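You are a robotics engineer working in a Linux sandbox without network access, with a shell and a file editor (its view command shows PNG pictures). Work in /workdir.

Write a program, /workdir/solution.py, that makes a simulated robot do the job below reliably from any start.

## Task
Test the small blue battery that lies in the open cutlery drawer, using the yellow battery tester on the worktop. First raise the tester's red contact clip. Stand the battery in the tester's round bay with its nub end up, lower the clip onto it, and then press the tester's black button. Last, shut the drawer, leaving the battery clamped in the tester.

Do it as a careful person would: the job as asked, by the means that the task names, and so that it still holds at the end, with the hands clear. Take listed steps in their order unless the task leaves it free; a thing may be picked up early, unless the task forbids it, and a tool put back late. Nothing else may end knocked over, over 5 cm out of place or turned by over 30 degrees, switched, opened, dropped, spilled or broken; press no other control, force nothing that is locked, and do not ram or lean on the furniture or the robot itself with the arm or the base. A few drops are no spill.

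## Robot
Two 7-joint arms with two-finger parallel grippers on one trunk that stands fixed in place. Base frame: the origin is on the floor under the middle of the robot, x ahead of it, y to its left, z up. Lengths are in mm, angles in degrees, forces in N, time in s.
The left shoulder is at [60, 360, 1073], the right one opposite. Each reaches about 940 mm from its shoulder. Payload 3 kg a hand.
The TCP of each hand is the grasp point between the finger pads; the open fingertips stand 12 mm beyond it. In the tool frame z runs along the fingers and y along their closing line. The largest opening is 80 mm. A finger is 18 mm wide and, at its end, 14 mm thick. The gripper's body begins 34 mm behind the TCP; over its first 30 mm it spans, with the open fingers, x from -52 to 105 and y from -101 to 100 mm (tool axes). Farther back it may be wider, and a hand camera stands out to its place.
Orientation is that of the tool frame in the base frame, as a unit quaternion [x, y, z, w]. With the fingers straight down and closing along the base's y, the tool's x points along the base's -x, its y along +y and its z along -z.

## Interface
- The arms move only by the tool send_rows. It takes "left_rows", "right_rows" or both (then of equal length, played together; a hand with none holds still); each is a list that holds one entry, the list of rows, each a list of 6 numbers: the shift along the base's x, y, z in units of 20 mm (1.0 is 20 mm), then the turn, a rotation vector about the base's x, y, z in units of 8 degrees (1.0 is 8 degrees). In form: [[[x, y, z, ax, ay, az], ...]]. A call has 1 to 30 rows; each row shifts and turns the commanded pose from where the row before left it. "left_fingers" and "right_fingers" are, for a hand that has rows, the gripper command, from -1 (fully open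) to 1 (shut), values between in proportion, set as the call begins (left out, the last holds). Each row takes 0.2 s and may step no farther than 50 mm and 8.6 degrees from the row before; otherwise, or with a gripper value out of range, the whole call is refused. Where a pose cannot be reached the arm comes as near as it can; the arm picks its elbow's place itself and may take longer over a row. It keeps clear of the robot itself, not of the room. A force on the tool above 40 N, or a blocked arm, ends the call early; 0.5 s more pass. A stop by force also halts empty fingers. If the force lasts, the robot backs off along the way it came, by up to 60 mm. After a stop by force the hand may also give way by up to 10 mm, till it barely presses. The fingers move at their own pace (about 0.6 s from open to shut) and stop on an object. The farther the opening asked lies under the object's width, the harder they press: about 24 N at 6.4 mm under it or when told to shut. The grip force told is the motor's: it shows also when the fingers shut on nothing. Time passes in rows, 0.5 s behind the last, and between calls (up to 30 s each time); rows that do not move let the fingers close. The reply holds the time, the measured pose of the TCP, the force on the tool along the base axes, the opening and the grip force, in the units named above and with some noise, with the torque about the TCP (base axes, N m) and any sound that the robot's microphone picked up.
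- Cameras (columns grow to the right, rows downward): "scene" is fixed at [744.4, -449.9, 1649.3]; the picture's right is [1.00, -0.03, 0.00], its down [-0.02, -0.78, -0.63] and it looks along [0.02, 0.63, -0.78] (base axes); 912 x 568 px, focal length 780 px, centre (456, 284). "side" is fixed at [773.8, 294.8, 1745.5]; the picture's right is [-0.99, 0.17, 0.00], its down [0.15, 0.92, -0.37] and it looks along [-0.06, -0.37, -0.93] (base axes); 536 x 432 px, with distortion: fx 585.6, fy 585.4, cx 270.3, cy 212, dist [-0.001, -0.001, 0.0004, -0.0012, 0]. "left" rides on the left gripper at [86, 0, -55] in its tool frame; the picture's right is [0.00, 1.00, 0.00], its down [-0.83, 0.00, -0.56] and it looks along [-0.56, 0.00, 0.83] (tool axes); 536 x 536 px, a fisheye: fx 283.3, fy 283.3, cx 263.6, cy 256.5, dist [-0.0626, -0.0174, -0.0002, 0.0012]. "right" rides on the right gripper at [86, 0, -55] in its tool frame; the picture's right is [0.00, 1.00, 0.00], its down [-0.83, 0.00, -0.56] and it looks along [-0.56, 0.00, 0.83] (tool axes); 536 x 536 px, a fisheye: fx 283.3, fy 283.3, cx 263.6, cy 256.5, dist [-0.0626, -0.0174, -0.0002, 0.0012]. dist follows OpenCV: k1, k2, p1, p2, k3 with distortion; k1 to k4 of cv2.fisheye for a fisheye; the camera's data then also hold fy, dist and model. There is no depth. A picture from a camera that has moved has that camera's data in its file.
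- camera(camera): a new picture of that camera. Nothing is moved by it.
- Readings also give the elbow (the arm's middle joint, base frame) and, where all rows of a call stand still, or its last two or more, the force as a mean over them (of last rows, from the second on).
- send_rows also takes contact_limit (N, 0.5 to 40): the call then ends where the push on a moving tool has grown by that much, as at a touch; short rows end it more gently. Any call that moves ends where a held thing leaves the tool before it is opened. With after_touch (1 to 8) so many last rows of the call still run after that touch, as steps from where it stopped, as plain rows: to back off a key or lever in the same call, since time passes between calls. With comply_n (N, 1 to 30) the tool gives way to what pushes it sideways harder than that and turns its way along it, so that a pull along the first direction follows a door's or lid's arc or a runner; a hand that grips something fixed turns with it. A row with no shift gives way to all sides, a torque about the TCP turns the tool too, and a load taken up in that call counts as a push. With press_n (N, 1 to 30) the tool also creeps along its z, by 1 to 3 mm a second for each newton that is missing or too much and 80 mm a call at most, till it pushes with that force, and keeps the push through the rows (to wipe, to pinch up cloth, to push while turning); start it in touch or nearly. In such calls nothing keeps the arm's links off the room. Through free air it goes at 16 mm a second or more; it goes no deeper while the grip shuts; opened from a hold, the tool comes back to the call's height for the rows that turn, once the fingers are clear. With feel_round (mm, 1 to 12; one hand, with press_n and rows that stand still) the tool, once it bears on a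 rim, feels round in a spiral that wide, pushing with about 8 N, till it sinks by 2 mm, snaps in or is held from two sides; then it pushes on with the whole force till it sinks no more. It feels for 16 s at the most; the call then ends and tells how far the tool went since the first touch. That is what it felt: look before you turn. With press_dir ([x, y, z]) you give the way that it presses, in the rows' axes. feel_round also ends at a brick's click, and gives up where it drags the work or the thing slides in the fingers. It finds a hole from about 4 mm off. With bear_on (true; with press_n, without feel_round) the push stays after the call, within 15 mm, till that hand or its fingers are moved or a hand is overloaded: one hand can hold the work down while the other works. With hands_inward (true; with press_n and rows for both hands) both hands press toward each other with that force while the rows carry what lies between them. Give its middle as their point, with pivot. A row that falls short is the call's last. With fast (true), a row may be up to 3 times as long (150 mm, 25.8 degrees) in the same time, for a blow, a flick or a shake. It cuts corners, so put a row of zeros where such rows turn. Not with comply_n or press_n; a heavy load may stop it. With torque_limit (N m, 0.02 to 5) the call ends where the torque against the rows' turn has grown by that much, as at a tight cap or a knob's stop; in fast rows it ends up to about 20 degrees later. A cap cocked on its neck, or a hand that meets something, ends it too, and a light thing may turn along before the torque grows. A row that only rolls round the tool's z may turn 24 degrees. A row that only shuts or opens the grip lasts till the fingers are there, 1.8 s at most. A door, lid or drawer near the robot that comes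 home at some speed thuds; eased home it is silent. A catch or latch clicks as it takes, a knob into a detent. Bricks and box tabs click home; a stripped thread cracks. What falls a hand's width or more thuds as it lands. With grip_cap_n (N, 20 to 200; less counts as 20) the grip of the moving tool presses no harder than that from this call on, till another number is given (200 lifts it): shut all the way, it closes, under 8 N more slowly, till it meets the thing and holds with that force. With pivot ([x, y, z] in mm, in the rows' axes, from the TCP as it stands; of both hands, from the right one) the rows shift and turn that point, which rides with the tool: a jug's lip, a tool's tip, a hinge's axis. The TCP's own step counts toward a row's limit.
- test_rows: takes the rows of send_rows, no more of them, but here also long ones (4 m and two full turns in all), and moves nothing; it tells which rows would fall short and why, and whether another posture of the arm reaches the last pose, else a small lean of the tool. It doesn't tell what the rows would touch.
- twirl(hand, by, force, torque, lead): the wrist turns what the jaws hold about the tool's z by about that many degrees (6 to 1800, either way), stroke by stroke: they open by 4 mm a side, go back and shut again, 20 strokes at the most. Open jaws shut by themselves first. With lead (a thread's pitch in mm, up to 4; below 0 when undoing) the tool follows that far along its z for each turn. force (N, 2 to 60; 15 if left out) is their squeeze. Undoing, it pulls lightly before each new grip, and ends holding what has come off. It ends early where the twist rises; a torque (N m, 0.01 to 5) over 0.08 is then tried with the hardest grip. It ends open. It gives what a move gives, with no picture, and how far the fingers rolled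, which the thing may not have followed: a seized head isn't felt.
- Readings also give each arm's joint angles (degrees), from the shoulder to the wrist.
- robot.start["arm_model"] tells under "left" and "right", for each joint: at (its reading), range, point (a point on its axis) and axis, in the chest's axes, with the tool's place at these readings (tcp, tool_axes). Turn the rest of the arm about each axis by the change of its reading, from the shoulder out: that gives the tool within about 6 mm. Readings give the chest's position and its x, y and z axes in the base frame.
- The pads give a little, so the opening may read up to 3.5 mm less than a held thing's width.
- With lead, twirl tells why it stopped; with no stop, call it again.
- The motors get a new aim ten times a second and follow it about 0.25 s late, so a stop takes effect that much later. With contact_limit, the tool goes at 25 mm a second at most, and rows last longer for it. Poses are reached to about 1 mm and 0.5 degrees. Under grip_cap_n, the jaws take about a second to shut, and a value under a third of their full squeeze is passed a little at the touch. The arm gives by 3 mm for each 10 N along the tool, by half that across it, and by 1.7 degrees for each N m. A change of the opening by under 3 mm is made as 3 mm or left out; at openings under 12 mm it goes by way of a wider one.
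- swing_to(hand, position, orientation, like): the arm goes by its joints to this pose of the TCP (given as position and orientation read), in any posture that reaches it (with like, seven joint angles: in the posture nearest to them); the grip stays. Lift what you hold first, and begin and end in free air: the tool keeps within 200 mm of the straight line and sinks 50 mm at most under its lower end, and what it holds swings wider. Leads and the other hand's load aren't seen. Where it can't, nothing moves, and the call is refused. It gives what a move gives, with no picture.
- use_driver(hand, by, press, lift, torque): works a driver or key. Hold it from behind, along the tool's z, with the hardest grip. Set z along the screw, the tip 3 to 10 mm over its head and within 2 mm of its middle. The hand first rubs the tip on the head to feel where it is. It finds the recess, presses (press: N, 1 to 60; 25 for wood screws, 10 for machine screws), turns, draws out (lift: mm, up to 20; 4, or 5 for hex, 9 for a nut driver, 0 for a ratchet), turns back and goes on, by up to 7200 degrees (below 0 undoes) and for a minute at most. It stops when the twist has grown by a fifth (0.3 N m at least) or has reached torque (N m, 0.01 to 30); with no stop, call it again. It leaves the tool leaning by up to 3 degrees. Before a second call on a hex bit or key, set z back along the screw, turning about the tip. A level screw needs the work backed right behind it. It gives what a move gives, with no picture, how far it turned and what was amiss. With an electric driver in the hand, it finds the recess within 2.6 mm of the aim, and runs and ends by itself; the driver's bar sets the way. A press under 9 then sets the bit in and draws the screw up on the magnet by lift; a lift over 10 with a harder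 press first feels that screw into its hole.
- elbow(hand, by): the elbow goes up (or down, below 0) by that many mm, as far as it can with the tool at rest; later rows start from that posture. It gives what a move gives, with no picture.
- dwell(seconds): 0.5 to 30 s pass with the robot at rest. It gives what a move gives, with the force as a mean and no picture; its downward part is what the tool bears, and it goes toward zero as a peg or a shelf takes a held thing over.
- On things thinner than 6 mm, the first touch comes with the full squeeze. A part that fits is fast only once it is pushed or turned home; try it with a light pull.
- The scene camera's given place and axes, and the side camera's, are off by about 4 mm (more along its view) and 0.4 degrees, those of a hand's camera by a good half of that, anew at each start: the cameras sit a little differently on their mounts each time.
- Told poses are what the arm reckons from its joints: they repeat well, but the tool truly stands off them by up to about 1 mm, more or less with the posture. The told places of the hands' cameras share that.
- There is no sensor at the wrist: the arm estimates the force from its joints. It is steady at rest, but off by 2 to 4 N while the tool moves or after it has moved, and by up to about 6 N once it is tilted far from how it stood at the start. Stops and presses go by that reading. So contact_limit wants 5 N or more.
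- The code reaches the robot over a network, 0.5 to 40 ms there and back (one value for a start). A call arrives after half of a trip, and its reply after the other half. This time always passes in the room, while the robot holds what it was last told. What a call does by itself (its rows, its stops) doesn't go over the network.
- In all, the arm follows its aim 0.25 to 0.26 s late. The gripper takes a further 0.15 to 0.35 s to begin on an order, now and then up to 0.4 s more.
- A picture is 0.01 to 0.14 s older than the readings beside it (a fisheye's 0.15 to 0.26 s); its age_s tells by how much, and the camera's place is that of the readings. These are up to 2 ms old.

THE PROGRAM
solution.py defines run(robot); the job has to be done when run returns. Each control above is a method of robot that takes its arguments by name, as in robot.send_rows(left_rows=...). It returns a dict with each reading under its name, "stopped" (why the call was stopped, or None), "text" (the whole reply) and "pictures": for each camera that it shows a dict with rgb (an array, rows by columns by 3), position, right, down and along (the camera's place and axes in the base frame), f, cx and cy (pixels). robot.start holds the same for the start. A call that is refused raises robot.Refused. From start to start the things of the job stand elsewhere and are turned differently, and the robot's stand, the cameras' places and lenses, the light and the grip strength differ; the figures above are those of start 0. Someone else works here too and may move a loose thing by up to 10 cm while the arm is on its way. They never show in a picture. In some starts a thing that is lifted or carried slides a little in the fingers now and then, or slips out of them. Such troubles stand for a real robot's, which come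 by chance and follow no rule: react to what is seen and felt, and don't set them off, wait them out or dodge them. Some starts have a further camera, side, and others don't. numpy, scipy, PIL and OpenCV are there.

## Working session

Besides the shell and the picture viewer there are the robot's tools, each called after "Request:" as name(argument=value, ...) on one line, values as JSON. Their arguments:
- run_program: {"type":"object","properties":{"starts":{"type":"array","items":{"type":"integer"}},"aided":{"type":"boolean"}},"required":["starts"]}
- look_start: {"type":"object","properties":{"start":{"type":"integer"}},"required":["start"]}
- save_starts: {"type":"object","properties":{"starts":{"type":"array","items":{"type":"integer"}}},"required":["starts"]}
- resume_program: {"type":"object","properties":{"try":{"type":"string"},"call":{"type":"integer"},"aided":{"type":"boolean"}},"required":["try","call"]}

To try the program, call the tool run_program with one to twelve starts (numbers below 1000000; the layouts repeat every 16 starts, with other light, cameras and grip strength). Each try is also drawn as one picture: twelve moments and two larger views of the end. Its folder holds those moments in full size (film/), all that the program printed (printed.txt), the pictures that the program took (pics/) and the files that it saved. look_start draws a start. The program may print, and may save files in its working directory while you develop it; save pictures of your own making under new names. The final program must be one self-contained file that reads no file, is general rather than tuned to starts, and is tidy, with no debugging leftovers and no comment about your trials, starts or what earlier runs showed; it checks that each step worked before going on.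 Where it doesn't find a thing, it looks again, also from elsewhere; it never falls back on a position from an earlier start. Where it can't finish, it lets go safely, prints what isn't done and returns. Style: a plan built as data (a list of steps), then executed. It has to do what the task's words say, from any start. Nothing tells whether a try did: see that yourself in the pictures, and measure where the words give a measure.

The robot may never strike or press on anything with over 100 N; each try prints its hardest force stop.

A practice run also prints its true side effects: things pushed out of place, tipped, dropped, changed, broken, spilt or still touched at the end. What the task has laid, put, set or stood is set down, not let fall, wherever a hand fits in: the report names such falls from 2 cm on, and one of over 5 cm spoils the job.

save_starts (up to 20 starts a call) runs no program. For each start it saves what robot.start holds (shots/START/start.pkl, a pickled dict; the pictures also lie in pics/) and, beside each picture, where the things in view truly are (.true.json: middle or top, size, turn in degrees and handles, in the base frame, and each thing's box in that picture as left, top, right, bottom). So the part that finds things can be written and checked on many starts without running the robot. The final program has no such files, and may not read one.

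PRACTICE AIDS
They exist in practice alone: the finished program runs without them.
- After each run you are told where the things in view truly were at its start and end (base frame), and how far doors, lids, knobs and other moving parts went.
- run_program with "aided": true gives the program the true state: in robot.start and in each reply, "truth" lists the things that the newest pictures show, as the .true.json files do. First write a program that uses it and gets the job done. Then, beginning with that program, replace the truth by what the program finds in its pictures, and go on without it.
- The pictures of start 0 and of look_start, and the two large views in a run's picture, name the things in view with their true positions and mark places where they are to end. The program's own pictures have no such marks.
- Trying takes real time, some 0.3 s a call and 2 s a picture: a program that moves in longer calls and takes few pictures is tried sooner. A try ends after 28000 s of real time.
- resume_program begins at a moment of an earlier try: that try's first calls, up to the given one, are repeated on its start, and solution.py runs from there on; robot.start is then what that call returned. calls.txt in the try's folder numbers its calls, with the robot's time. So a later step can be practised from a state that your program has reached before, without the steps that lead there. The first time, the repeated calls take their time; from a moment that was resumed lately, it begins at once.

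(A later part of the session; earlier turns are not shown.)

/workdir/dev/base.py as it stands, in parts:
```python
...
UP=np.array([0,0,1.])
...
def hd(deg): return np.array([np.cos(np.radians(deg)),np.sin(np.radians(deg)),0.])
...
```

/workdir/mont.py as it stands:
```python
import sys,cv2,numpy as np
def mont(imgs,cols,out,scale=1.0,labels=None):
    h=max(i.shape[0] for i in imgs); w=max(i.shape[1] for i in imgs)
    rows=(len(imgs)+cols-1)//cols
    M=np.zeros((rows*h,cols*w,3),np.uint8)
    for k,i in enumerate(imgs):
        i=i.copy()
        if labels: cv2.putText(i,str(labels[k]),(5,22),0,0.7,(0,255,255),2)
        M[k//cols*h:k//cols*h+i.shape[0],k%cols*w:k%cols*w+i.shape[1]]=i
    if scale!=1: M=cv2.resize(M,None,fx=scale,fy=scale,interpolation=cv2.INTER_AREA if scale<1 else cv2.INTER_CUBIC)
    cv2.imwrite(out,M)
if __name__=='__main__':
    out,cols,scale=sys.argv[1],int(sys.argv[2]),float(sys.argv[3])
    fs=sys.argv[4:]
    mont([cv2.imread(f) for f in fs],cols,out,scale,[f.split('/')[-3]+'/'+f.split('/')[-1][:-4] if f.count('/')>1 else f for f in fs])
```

Request:
run_program(starts=[3], aided=true)

```text
start 3: the program ran to its end; ended at 52 s after 45 calls; force stops 0; side effects: none; picture: runs/002_start3/film.png
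truly, at the start (base frame, mm): battery tester contact clip middle [803.0, 29.0, 993.0], turned to -0.0 degrees (shut 0.0, open 110.0); alkaline cell middle [577.0, -66.0, 785.0], turned 159.0 degrees; battery tester bay top [805.0, 26.0, 940.0], turned -150.0 degrees; battery tester button middle [785.0, 60.0, 939.0], slid to -0.0 (shut 0.0, open 2.0); galley top drawer middle [678.0, -41.0, 792.0], slid to 300.0 (shut 0.0, open 377.0); microwave power dial middle [901.0, 367.0, 1094.0], turned to 180.0 degrees (shut 0.0, open 180.0); microwave timer dial middle [901.0, 367.0, 1002.0], turned to 0.0 degrees (shut 0.0, open 300.0); battery tester needle middle [856.0, 66.0, 940.0], turned to 0.0 degrees (shut 0.0, open 96.0); battery tester middle [830.0, 58.0, 948.0], turned -150.0 degrees; microwave door middle [883.0, 583.0, 1044.0], turned to 0.0 degrees (shut 0.0, open 100.0); fork middle [622.0, 132.0, 780.0], turned -92.0 degrees; fork middle [625.0, 92.0, 780.0], turned -91.0 degrees
truly, at the end (base frame, mm): battery tester contact clip middle [803.0, 29.0, 993.0], turned to -0.0 degrees (shut 0.0, open 110.0); alkaline cell middle [577.0, -66.0, 785.0], turned 159.0 degrees; battery tester bay top [805.0, 26.0, 940.0], turned -150.0 degrees; battery tester button middle [785.0, 60.0, 939.0], slid to -0.0 (shut 0.0, open 2.0); galley top drawer middle [678.0, -41.0, 792.0], slid to 300.0 (shut 0.0, open 377.0); battery tester middle [830.0, 58.0, 948.0], turned -150.0 degrees; battery tester needle middle [856.0, 66.0, 940.0], turned to 0.0 degrees (shut 0.0, open 96.0); fork middle [625.0, 92.0, 780.0], turned -91.0 degrees; fork middle [622.0, 132.0, 780.0], turned -92.0 degrees; fork middle [617.0, 51.0, 780.0], turned -91.0 degrees; microwave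 timer dial middle [901.0, 367.0, 1002.0], turned to 0.0 degrees (shut 0.0, open 300.0); microwave power dial middle [901.0, 367.0, 1094.0], turned to 180.0 degrees (shut 0.0, open 180.0); dessert spoon middle [617.0, -158.0, 783.0], turned -89.0 degrees; dessert spoon middle [633.0, -211.0, 783.0], turned -89.0 degrees; galley second drawer middle [978.0, -41.0, 673.0], slid to 0.0 (shut 0.0, open 377.0)
truly, parts that move: battery tester contact clip turns from 0 (shut) to 110 (open) degrees: -0 at the start, -0 to -0 on the way, -0 at the end; battery tester button slides from 0 (shut) to 2 (open) mm: -0 at the start, -0 to -0 on the way, -0 at the end; galley top drawer slides from 0 (shut) to 377 (open) mm: 300 at the start, 300 to 300 on the way, 300 at the end; microwave power dial turns from 0 (shut) to 180 (open) degrees: 180 at the start, 180 to 180 on the way, 180 at the end; microwave timer dial turns from 0 (shut) to 300 (open) degrees: 0 at the start, 0 to 0 on the way, 0 at the end; battery tester needle turns from 0 (shut) to 96 (open) degrees: 0 at the start, 0 to 0 on the way, 0 at the end; microwave door turns from 0 (shut) to 100 (open) degrees: 0 at the start, 0 to 0 on the way, 0 at the end; galley second drawer slides from 0 (shut) to 377 (open) mm: 0 at the start, 0 to 0 on the way, 0 at the end
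.9, -13.6, -17.2, 121.4, 55.9, 67.2, -97.6]
left t 9.8 at [ 560.8  120.2 1130.2] err [0.8 0.2 0.2] 0.23 F [0.1, -1.2, -0.2] w 80.2 0.0 J [12.4, -0.7, 13.1, 110.5, 0.2, 70.3, -64.7]
left t 12.9 at [ 560.   120.6 1129.9] err [ 0.   0.6 -0.1] 0.36 F [0.7, -1.3, 0.8] w 80.2 0.1 J [11.9, -1.0, 13.6, 111.0, 0.2, 69.9, 25.7]
left t 16.1 at [ 559.5  120.  1130.1] err [-0.5  0.   0.1] 0.34 F [1.2, -0.1, 0.4] w 80.2 0.0 J [11.4, -0.9, 14.1, 110.7, 0.3, 70.5, 110.4]
grip 14.1 0.1
left t 21.6 at [ 560.   120.5 1130.3] err [0.  0.5 0.3] 0.5 F [0.9, -1.0, 0.8] w 14.1 0.1 J [12.0, -1.0, 13.4, 110.8, 0.7, 70.2, 25.3]
grip 0.0 26.2
grip 79.8 0.1
right t 29.6 at [ 450.5 -330.8 1249.2] err [ 0.5 -0.8 -0.8] 0.53 F [-0.2, 2.1, 0.7] w 80.2 0.1 J [-2.5, -29.5, 4.9, 121.6, 2.9, 88.0, 1.8]
left t 31.9 at [ 749.4   35.8 1114.2] err [-0.38 -0.2  -0.79] 0.32 F [0.4, -1.4, 1.2] w 79.8 0.1 J [21.2, 51.8, 11.4, 33.5, -9.1, 95.3, 27.2]
left t 33.6 at [ 732.    36.2 1037.2] err [ 0.12  0.2  -0.15] 0.34 F [0.3, -1.1, 1.1] w 79.8 0.1 J [23.4, 25.4, 4.1, 97.2, -27.7, 33.2, 47.1]
left t 35.6 at [ 786.9   36.6 1047.3] err [-7.87  0.6  -1.54] 3.23 F [0.6, -1.1, 0.5] w 79.8 0.1 J [20.8, 58.8, 10.5, 31.5, -10.1, 87.2, 26.1]
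left t 36.5 at [ 787.5   38.7 1046.5] err [-14.89 -10.49  -2.34] 52.62 F [0.3, -0.9, 1.9] w 79.8 0.1 J [21.2, 61.4, 10.3, 26.8, -10.2, 89.5, 18.5]
left t 39.1 at [ 785.7   78.2 1032. ] err [ 0.28 -0.38  0.95] 0.24 F [-0.3, -1.4, 0.0] w 79.8 0.1 J [-3.5, 37.8, 29.4, 81.4, -1.2, 45.3, -41.7]
left t 40.4 at [ 781.4   86.  1007.1] err [0.14 0.23 0.26] 0.3 F [0.0, -0.8, 0.8] w 79.8 0.1 J [-19.1, 40.8, 45.4, 96.5, 13.6, 20.9, -60.9]
left t 42.6 at [ 754.2   51.  1006.9] err [-0.28  0.12  0.06] 0.25 F [-0.1, 0.1, 0.0] w 79.8 0.1 J [46.0, 31.3, -22.4, 106.3, 14.2, 0.2, 2.2]
left t 44.6 at [ 765.3   10.1 1024.3] err [-0.44 -0.35 -0.  ] 0.11 F [-1.2, -0.9, -0.3] w 79.8 0.1 J [65.7, 52.5, -53.5, 73.7, 16.8, 53.2, 53.8]
left t 46.2 at [ 788.2   25.3 1042.9] err [-8.61 -3.09 -5.94] 7.21 F [1.2, -0.4, 0.4] w 79.8 0.1 J [35.6, 65.1, -37.3, 25.6, 28.0, 89.2, 49.9]
left t 47.0 at [ 788.2   25.4 1042.8] err [-22.03 -11.88  -7.26] 51.5 F [-0.5, 0.7, 0.1] w 79.8 0.0 J [35.5, 65.3, -37.5, 25.3, 28.5, 89.4, 51.3]
left t 50.5 at [ 792.    66.9 1034.1] err [-0.77  1.05  0.19] 0.33 F [0.5, -0.3, -0.3] w 79.8 0.1 J [50.3, 44.1, -45.7, 78.3, 62.4, 57.3, 108.8]
left t 52.0 at [ 776.2   95.1 1006.6] err [ 0.85 -0.92  0.5 ] 0.44 F [-0.5, -0.5, 1.1] w 79.8 0.1 J [42.9, 34.8, -33.7, 96.8, 100.8, 49.2, 67.8]
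```

```bash
cd /workdir; ls -R runs/002_start3 | head -70; cat runs/002_start3/printed.txt | cut -c1-600 | head -70; head -8 runs/002_start3/calls.txt | cut -c1-250
```

```text
runs/002_start3:
calls.txt
film
film.png
log.pkl
pics
printed.txt
solution.py

runs/002_start3/film:
00_0s.png
01_7s.png
02_7s.png
03_13s.png
04_18s.png
05_24s.png
06_24s.png
07_30s.png
08_36s.png
09_43s.png
10_50s.png
11_52s.png

runs/002_start3/pics:
000_left.json
000_left.png
000_right.json
000_right.png
000_scene.json
000_scene.png
000_side.json
000_side.png
002_left.json
002_left.png
006_right.json
006_right.png
007_scene.json
007_scene.png
008_side.json
008_side.png
010_right.json
010_right.png
014_right.json
014_right.png
017_right.json
017_right.png
018_left.json
018_left.png
020_right.json
020_right.png
023_left.json
023_left.png
028_left.json
028_left.png
030_left.json
030_left.png
033_left.json
033_left.png
035_left.json
035_left.png
037_left.json
037_left.png
039_left.json
039_left.png
042_left.json
042_left.png
044_left.json
044_left.png
046_left.json
046_left.png
[{'name': 'battery tester contact clip', 'centre': [803.0, 29.0, 993.0], 'handles': [[795.0, 42.0, 993.0]], 'moves': 'turns', 'axis': [0.87, 0.5, 0.0], 'pivot': [813.0, 12.0, 991.0], 'now': -0.0, 'shut_open': [0.0, 110.0]}, {'name': 'alkaline cell', 'centre': [577.0, -66.0, 785.0], 'size': [50.0, 14.0, 14.0], 'yaw': 159.0, 'tilt': 0, 'foot_top_z': [778.0, 792.0]}, {'name': 'battery tester bay', 'top': [805.0, 26.0, 940.0], 'size': [16.0, 16.0], 'yaw': -150.0}, {'name': 'battery tester button', 'centre': [785.0, 60.0, 939.0], 'handles': [[785.0, 60.0, 941.0]], 'moves': 'slides', 'axis': [0.0, 0
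time_s: 1.2
left_position: [627.6, 292.3, 1166.7]
left_orientation: [0.0, 1.0, 0.0, 0.0]
left_force: [0.0, -0.1, 0.0]
left_mean force: [0.02, 0.01, 0.0]
left_ft_torque: [-0.01, 0.01, 0.02]
left_width: 80.2
left_grasp_force: 0.1
left_joint angles: [2.5, 1.5, 4.3, 102.5, -0.1, 76.0, 6.9]
left_elbow: [150.0, 349.9, 1387.1]
right_position: [508.7, -226.9, 1258.5]
right_orientation: [0.0, 1.0, 0.0, 0.0]
right_force: [0.0, 0.0, 0.1]
right_mean force: [0.0, 0.01, 0.0]
right_ft_torque: [0.0, 0.0, 0.0]
right_width: 80.2
right_grasp_force: 0.0
right_joint angles: [6.7, -16.1, 8.2, 108.3, 2.3, 87.6, 14.5]
right_elbow: [49.9, -349.0, 1399.1]
left joints allow a turn about the tool's z of: [210.0, -110.0]
chest position: [0.2, -0.1, 1072.7]
chest axes: [[1.0, 0.0, 0.0], [0.0, 1.0, 0.0], [0.0, 0.0, 1.0]] []
dict_keys(['stopped', 'text', 'taken', 'truth', 'pictures']) taken
left t 3.0 at [ 559.5  120.5 1129.5] err [-0.5  0.5 -0.5] 0.16 F [1.1, -0.9, 0.8] w 80.2 0.1 J [11.8, -1.0, 13.8, 111.0, 0.1, 70.0, 25.6]
right t 6.5 at [ 539.7 -116.  1231. ] err [-0.3   0.31  1.73] 0.26 F [1.3, -0.2, -1.2] w 80.2 0.1 J [30.9, -13.6, -17.2, 121.4, 55.9, 67.2, -97.6]
left t 9.8 at [ 560.8  120.2 1130.2] err [0.8 0.2 0.2] 0.23 F [0.1, -1.2, -0.2] w 80.2 0.0 J [12.4, -0.7, 13.1, 110.5, 0.2, 70.3, -64.7]
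left t 12.9 at [ 560.   120.6 1129.9] err [ 0.   0.6 -0.1] 0.36 F [0.7, -1.3, 0.8] w 80.2 0.1 J [11.9, -1.0, 13.6, 111.0, 0.2, 69.9, 25.7]
left t 16.1 at [ 559.5  120.  1130.1] err [-0.5  0.   0.1] 0.34 F [1.2, -0.1, 0.4] w 80.2 0.0 J [11.4, -0.9, 14.1, 110.7, 0.3, 70.5, 110.4]
grip 14.1 0.1
left t 21.6 at [ 560.   120.5 1130.3] err [0.  0.5 0.3] 0.5 F [0.9, -1.0, 0.8] w 14.1 0.1 J [12.0, -1.0, 13.4, 110.8, 0.7, 70.2, 25.3]
grip 0.0 26.2
grip 79.8 0.1
right t 29.6 at [ 450.5 -330.8 1249.2] err [ 0.5 -0.8 -0.8] 0.53 F [-0.2, 2.1, 0.7] w 80.2 0.1 J [-2.5, -29.5, 4.9, 121.6, 2.9, 88.0, 1.8]
left t 31.9 at [ 749.4   35.8 1114.2] err [-0.38 -0.2  -0.79] 0.32 F [0.4, -1.4, 1.2] w 79.8 0.1 J [21.2, 51.8, 11.4, 33.5, -9.1, 95.3, 27.2]
left t 33.6 at [ 732.    36.2 1037.2] err [ 0.12  0.2  -0.15] 0.34 F [0.3, -1.1, 1.1] w 79.8 0.1 J [23.4, 25.4, 4.1, 97.2, -27.7, 33.2, 47.1]
left t 35.6 at [ 786.9   36.6 1047.3] err [-7.87  0.6  -1.54] 3.23 F [0.6, -1.1, 0.5] w 79.8 0.1 J [20.8, 58.8, 10.5, 31.5, -10.1, 87.2, 26.1]
left t 36.5 at [ 787.5   38.7 1046.5] err [-14.89 -10.49  -2.34] 52.62 F [0.3, -0.9, 1.9] w 79.8 0.1 J [21.2, 61.4, 10.3, 26.8, -10.2, 89.5, 18.5]
left t 39.1 at [ 785.7   78.2 1032. ] err [ 0.28 -0.38  0.95] 0.24 F [-0.3, -1.4, 0.0] w 79.8 0.1 J [-3.5, 37.8, 29.4, 81.4, -1.2, 45.3, -41.7]
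left t 40.4 at [ 781.4   86.  1007.1] err [0.14 0.23 0.26] 0.3 F [0.0, -0.8, 0.8] w 79.8 0.1 J [-19.1, 40.8, 45.4, 96.5, 13.6, 20.9, -60.9]
left t 42.6 at [ 754.2   51.  1006.9] err [-0.28  0.12  0.06] 0.25 F [-0.1, 0.1, 0.0] w 79.8 0.1 J [46.0, 31.3, -22.4, 106.3, 14.2, 0.2, 2.2]
left t 44.6 at [ 765.3   10.1 1024.3] err [-0.44 -0.35 -0.  ] 0.11 F [-1.2, -0.9, -0.3] w 79.8 0.1 J [65.7, 52.5, -53.5, 73.7, 16.8, 53.2, 53.8]
left t 46.2 at [ 788.2   25.3 1042.9] err [-8.61 -3.09 -5.94] 7.21 F [1.2, -0.4, 0.4] w 79.8 0.1 J [35.6, 65.1, -37.3, 25.6, 28.0, 89.2, 49.9]
left t 47.0 at [ 788.2   25.4 1042.8] err [-22.03 -11.88  -7.26] 51.5 F [-0.5, 0.7, 0.1] w 79.8 0.0 J [35.5, 65.3, -37.5, 25.3, 28.5, 89.4, 51.3]
left t 50.5 at [ 792.    66.9 1034.1] err [-0.77  1.05  0.19] 0.33 F [0.5, -0.3, -0.3] w 79.8 0.1 J [50.3, 44.1, -45.7, 78.3, 62.4, 57.3, 108.8]
left t 52.0 at [ 776.2   95.1 1006.6] err [ 0.85 -0.92  0.5 ] 0.44 F [-0.5, -0.5, 1.1] w 79.8 0.1 J [42.9, 34.8, -33.7, 96.8, 100.8, 49.2, 67.8]
1 1.2 s send_rows
2 1.3 s camera
3 3.0 s send_rows
4 6.5 s send_rows
5 6.6 s camera
6 6.6 s camera
7 6.6 s camera
8 9.8 s send_rows
```

View /workdir/runs/002_start3/film.png

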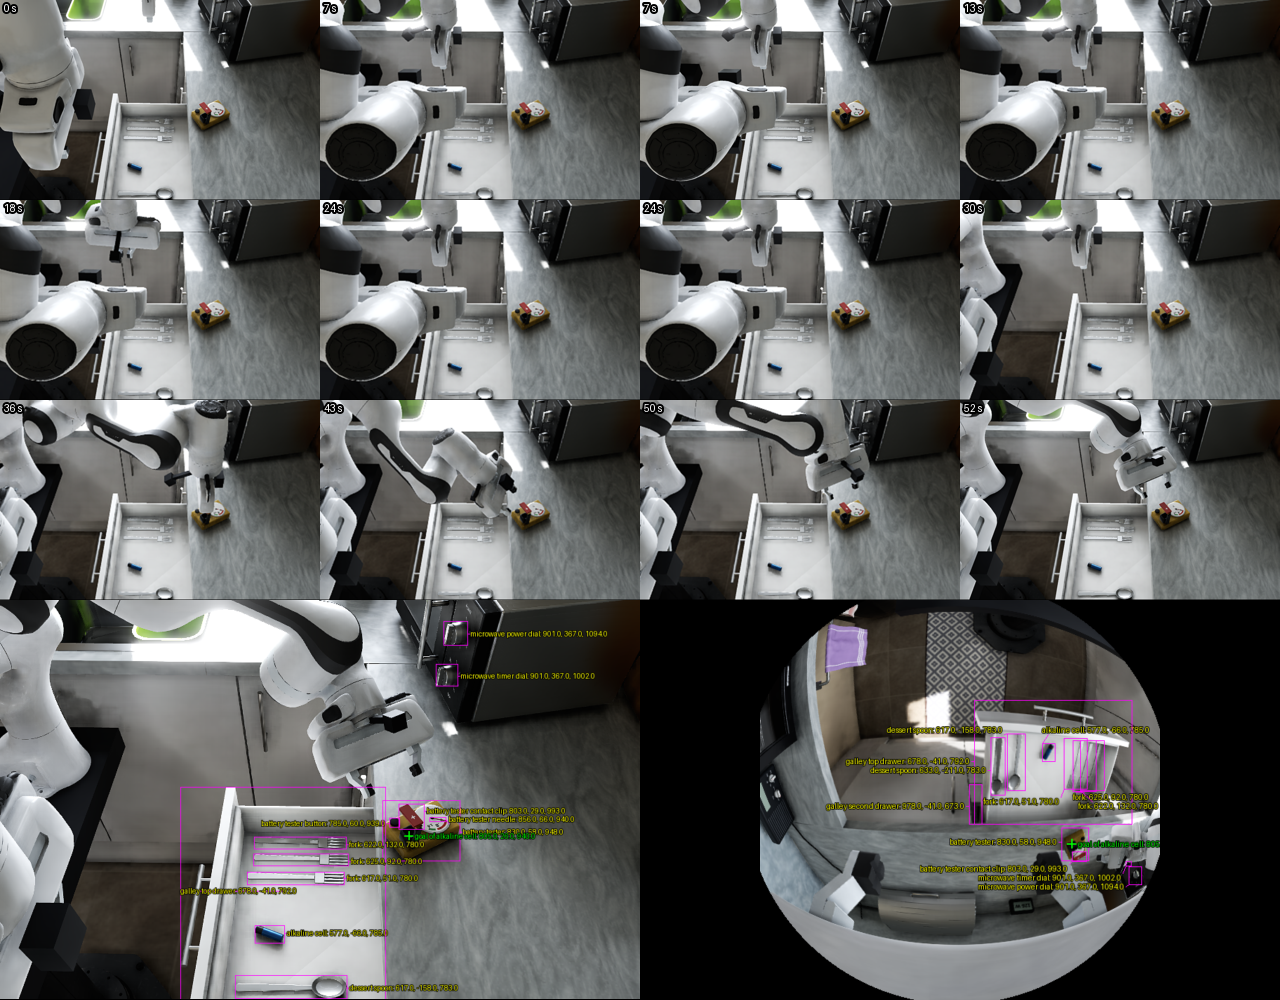

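```bash
cd /workdir; P=runs/002_start3/pics; python3 mont.py v/a.png 3 1.2 $P/006_right.png $P/010_right.png $P/014_right.png $P/020_right.png $P/018_left.png $P/023_left.png; python3 mont.py v/b.png 4 0.9 $(ls $P/0[2-5]*_left.png | tail -12)
```

```text
(no output)
```

View /workdir/v/a.png

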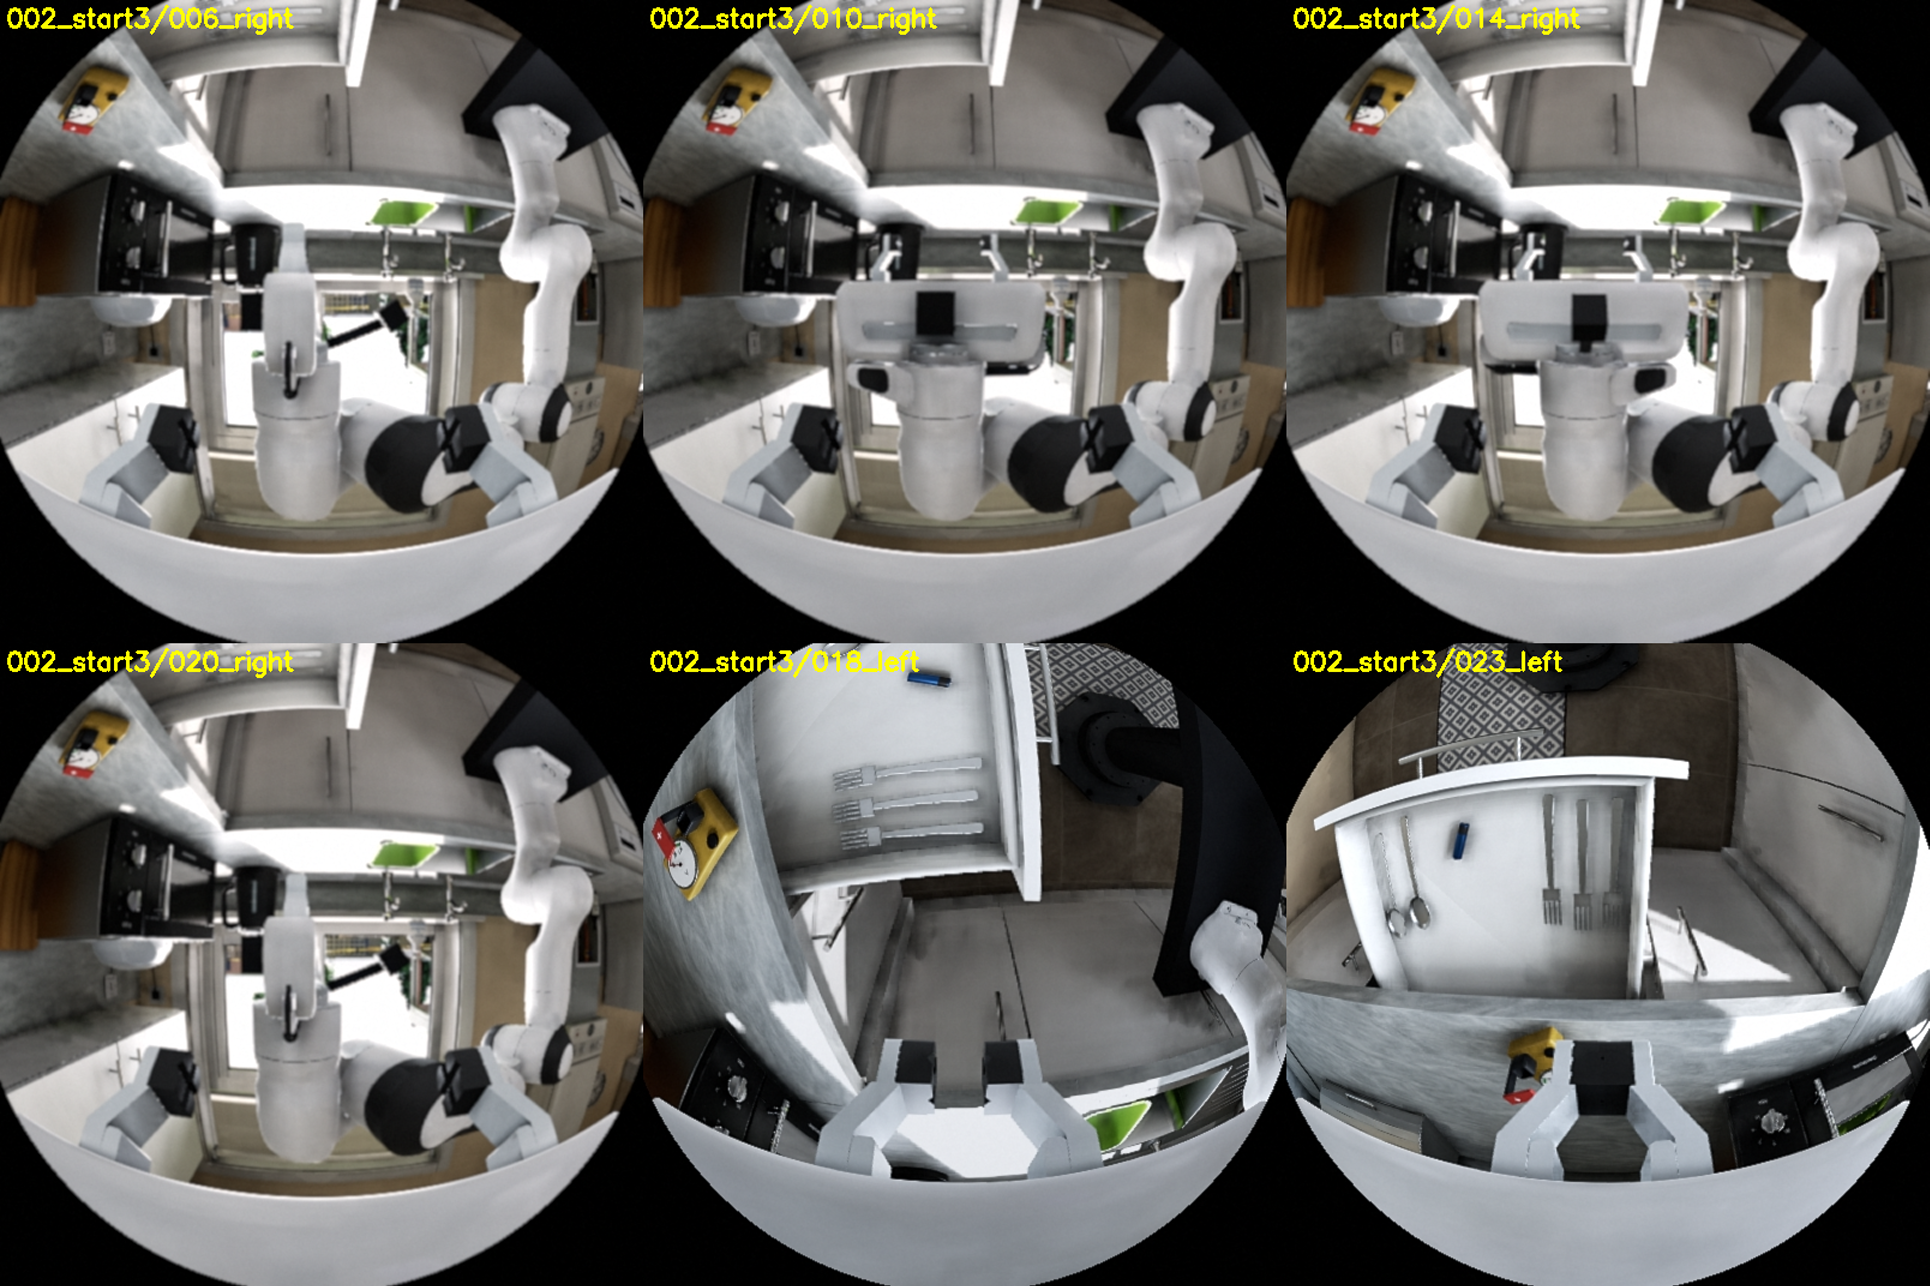

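View /workdir/v/b.png

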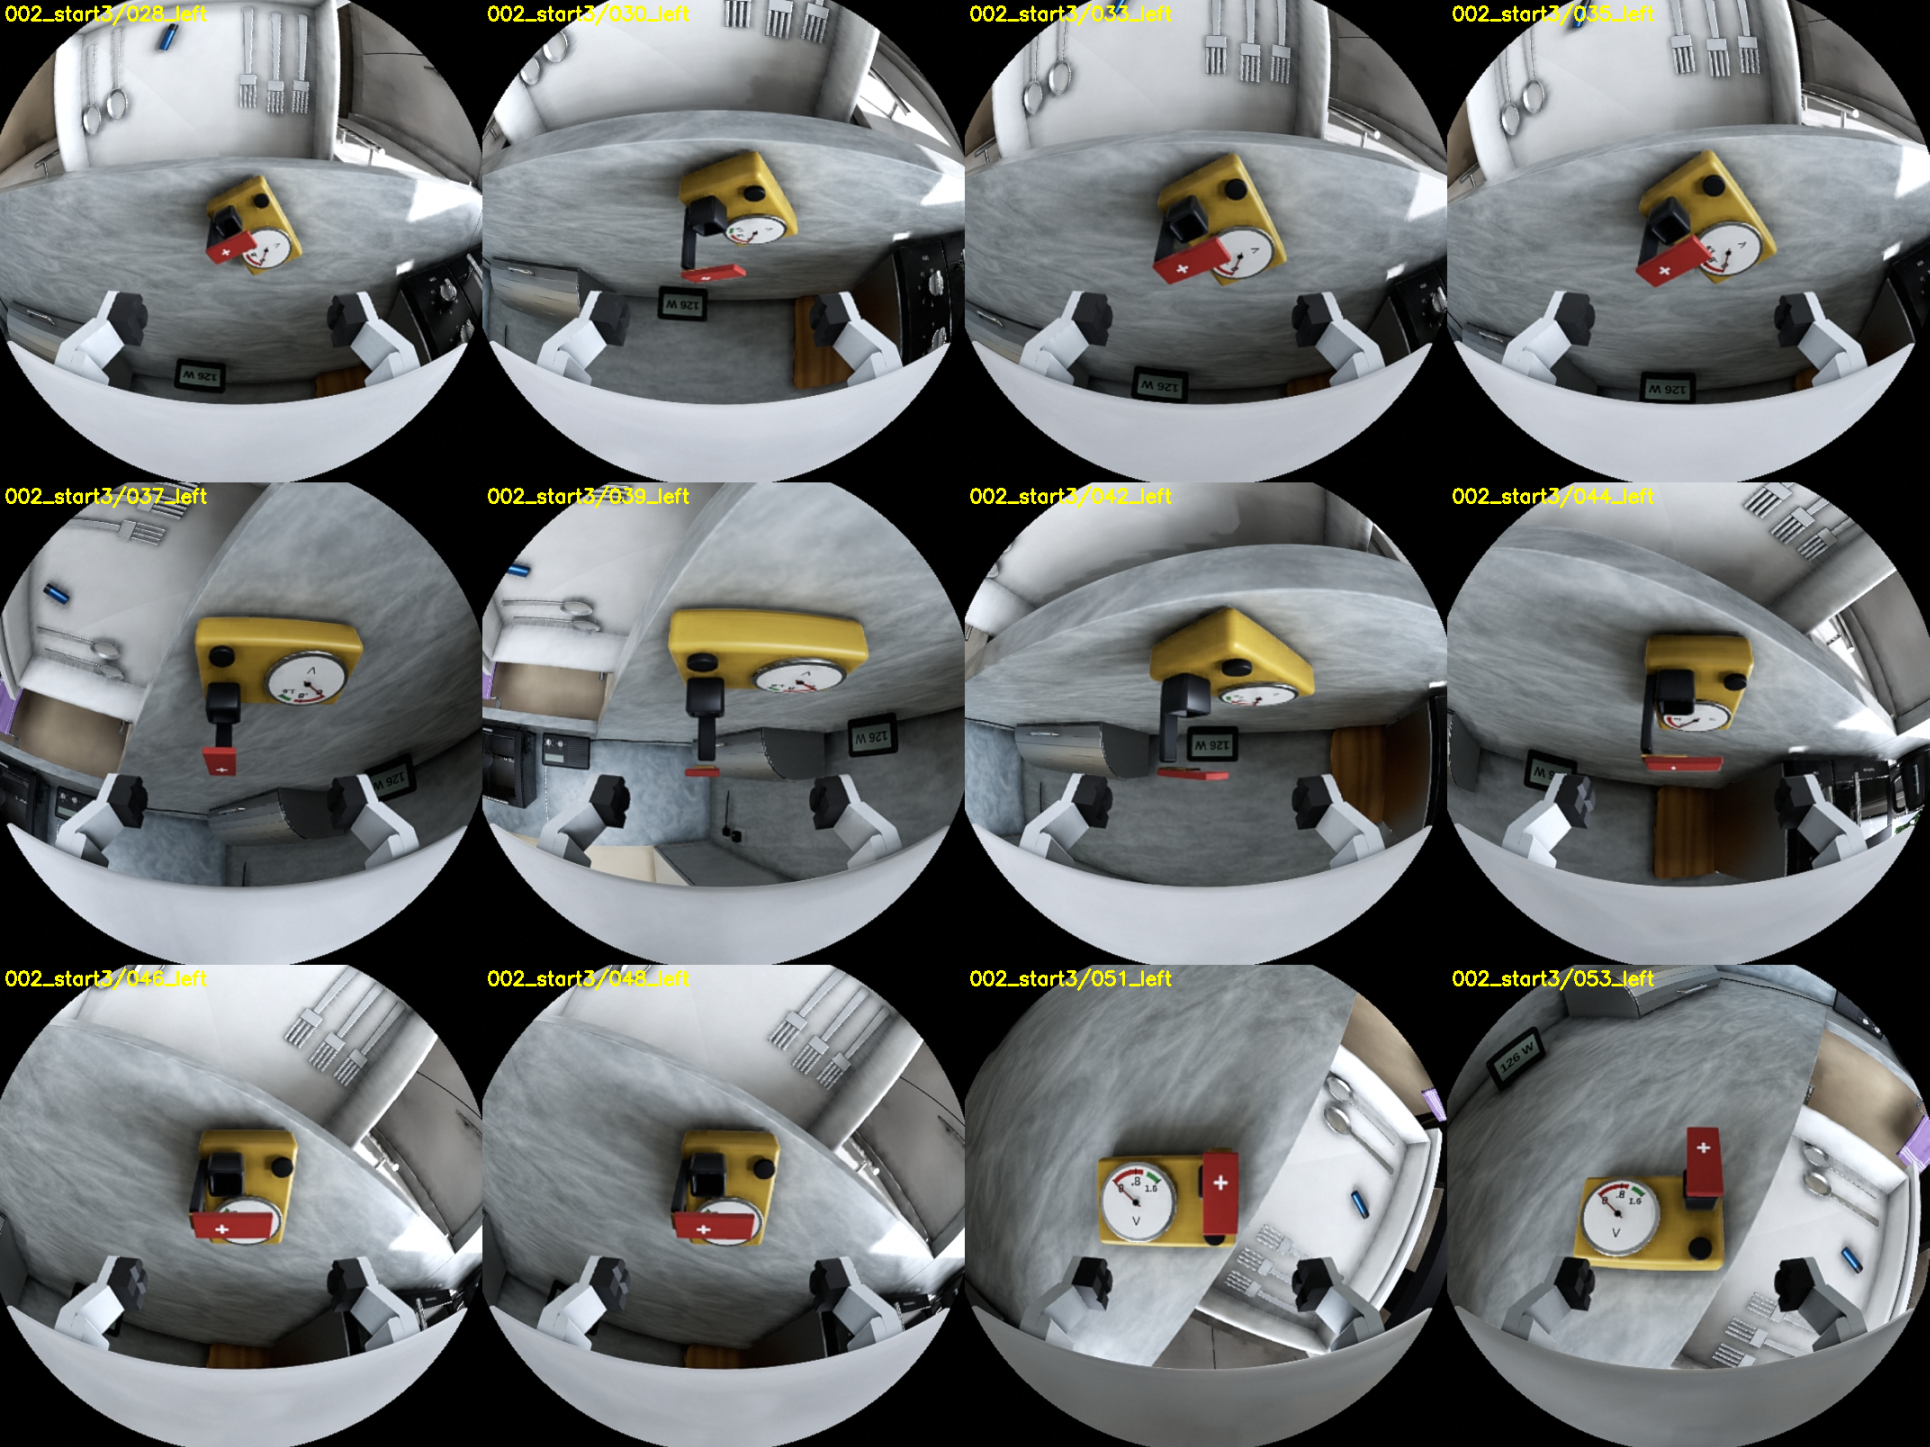

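```bash
cd /workdir/dev; cat > cam.py <<'E'
from base import *
import sys; sys.path.insert(0,'/workdir')
from mont import mont
def proj(pic,P):
    P=np.asarray(P,float); d=P-pic['position']
    x,y,z=d@pic['right'],d@pic['down'],d@pic['along']
    fy=pic.get('fy',pic['f'])
    if pic.get('model')=='fisheye':
        r=np.hypot(x,y)+1e-9; t=np.arctan2(r,z); k=pic['dist']; t2=t*t
        s=t*(1+t2*(k[0]+t2*(k[1]+t2*(k[2]+t2*k[3]))))/r
        a,b=x*s,y*s
    else: a,b=x/z,y/z
    return np.stack([pic['cx']+pic['f']*a,pic['cy']+fy*b],-1)
def rect(pic,o,ea,eb,ra,rb,sc=8,grid=10,gamma=1.0):
    A,B=np.meshgrid(np.arange(ra[0]*sc,ra[1]*sc)/sc,np.arange(rb[1]*sc,rb[0]*sc,-1)/sc)
    uv=proj(pic,o+A[...,None]*ea+B[...,None]*eb).astype(np.float32)
    im=cv2.remap(pic['rgb'][...,::-1].copy(),uv[...,0],uv[...,1],cv2.INTER_CUBIC)
    im=((im/255.)**gamma*255).astype(np.uint8)
    ov=im.copy()
    for a in range(-300,1300,grid):
        if ra[0]<=a<ra[1]:
            x=int((a-ra[0])*sc); cv2.line(ov,(x,0),(x,9999),(0,255,0),1); cv2.putText(im,str(a),(x+2,im.shape[0]-4),0,0.4,(255,0,255),1);cv2.putText(ov,str(a),(x+2,im.shape[0]-4),0,0.4,(255,0,255),1)
        if rb[0]<a<=rb[1]:
            y=int((rb[1]-a)*sc); cv2.line(ov,(0,y),(9999,y),(0,255,0),1); cv2.putText(im,str(a),(2,y-2),0,0.4,(255,0,255),1);cv2.putText(ov,str(a),(2,y-2),0,0.4,(255,0,255),1)
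    return cv2.addWeighted(im,.65,ov,.35,0)
E
cat > m1.py <<'E'
from cam import *
L=pickle.load(open('../runs/002_start3/log.pkl','rb'))
for i,l in enumerate(L): print(i,l['tag'],l['cam'],l['pic']['position'])
o=np.array([805,26,910.]);u=hd(30);v=hd(120)
by={l['tag']:l['pic'] for l in L}
ims=[rect(by['30 -30 170'],o-10*u,v,UP,(-30,60),(-5,95),7,gamma=.55),rect(by['-15 -45 160'],o,v,UP,(-30,60),(-5,95),7,gamma=.55),rect(by['-60 -45 160'],o+10*v,u,UP,(-25,65),(-5,95),7,gamma=.55),
 rect(by['120 30 170'],o+85*UP,u,v,(-45,45),(-35,65),7),rect(by['120 60 170'],o+85*UP,u,v,(-45,45),(-35,65),7),rect(by['30 0 180'],o+48*UP,u,v,(-45,45),(-35,65),7,gamma=.5)]
mont(ims,3,'../v/a.png')
ims=[rect(by[k],o+28*UP,u,v,(-30,105),(-30,65),7,gamma=.7) for k in ['120 30 170','120 60 170','30 0 180','-60 -25 175']]
mont(ims,2,'../v/b.png')
E
python3 m1.py
```

```text
0  left [ 541.5  292.5 1220.2]
1 hand side right [ 540.4 -208.9 1190.2]
2  scene [ 672.4 -497.3 1649. ]
3  side [ 310.6   57.2 1779.9]
4 hand back right [ 540.  -208.7 1189.9]
5 hand front right [ 539.9 -208.7 1189.9]
6 hand front 14 right [ 539.9 -208.7 1189.9]
7 14 left [ 551.6   34.9 1183.7]
8 hand side 14 right [ 539.9 -208.7 1189.9]
9 0 left [ 474.4  120.8 1184.5]
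10 0 0 260 left [ 663.4   36.2 1168. ]
11 0 -30 200 left [ 630.2   35.9 1040.7]
12 0 0 180 left [ 697.9   37.4 1096.1]
13 -60 0 180 left [ 699.4   50.  1095.9]
14 -60 -25 175 left [ 735.   165.4 1044. ]
15 -60 -45 160 left [731.4 171.8 984.6]
16 -15 -45 160 left [658.3  76.5 983.6]
17 30 -30 170 left [ 677.4  -41.2 1027.8]
18 30 0 180 left [ 708.3  -19.6 1085.3]
19 80 10 180 left [ 709.3  -21.4 1085.6]
20 120 30 170 left [ 815.1   26.7 1123.4]
21 120 60 170 left [ 773.    98.8 1107. ]
```

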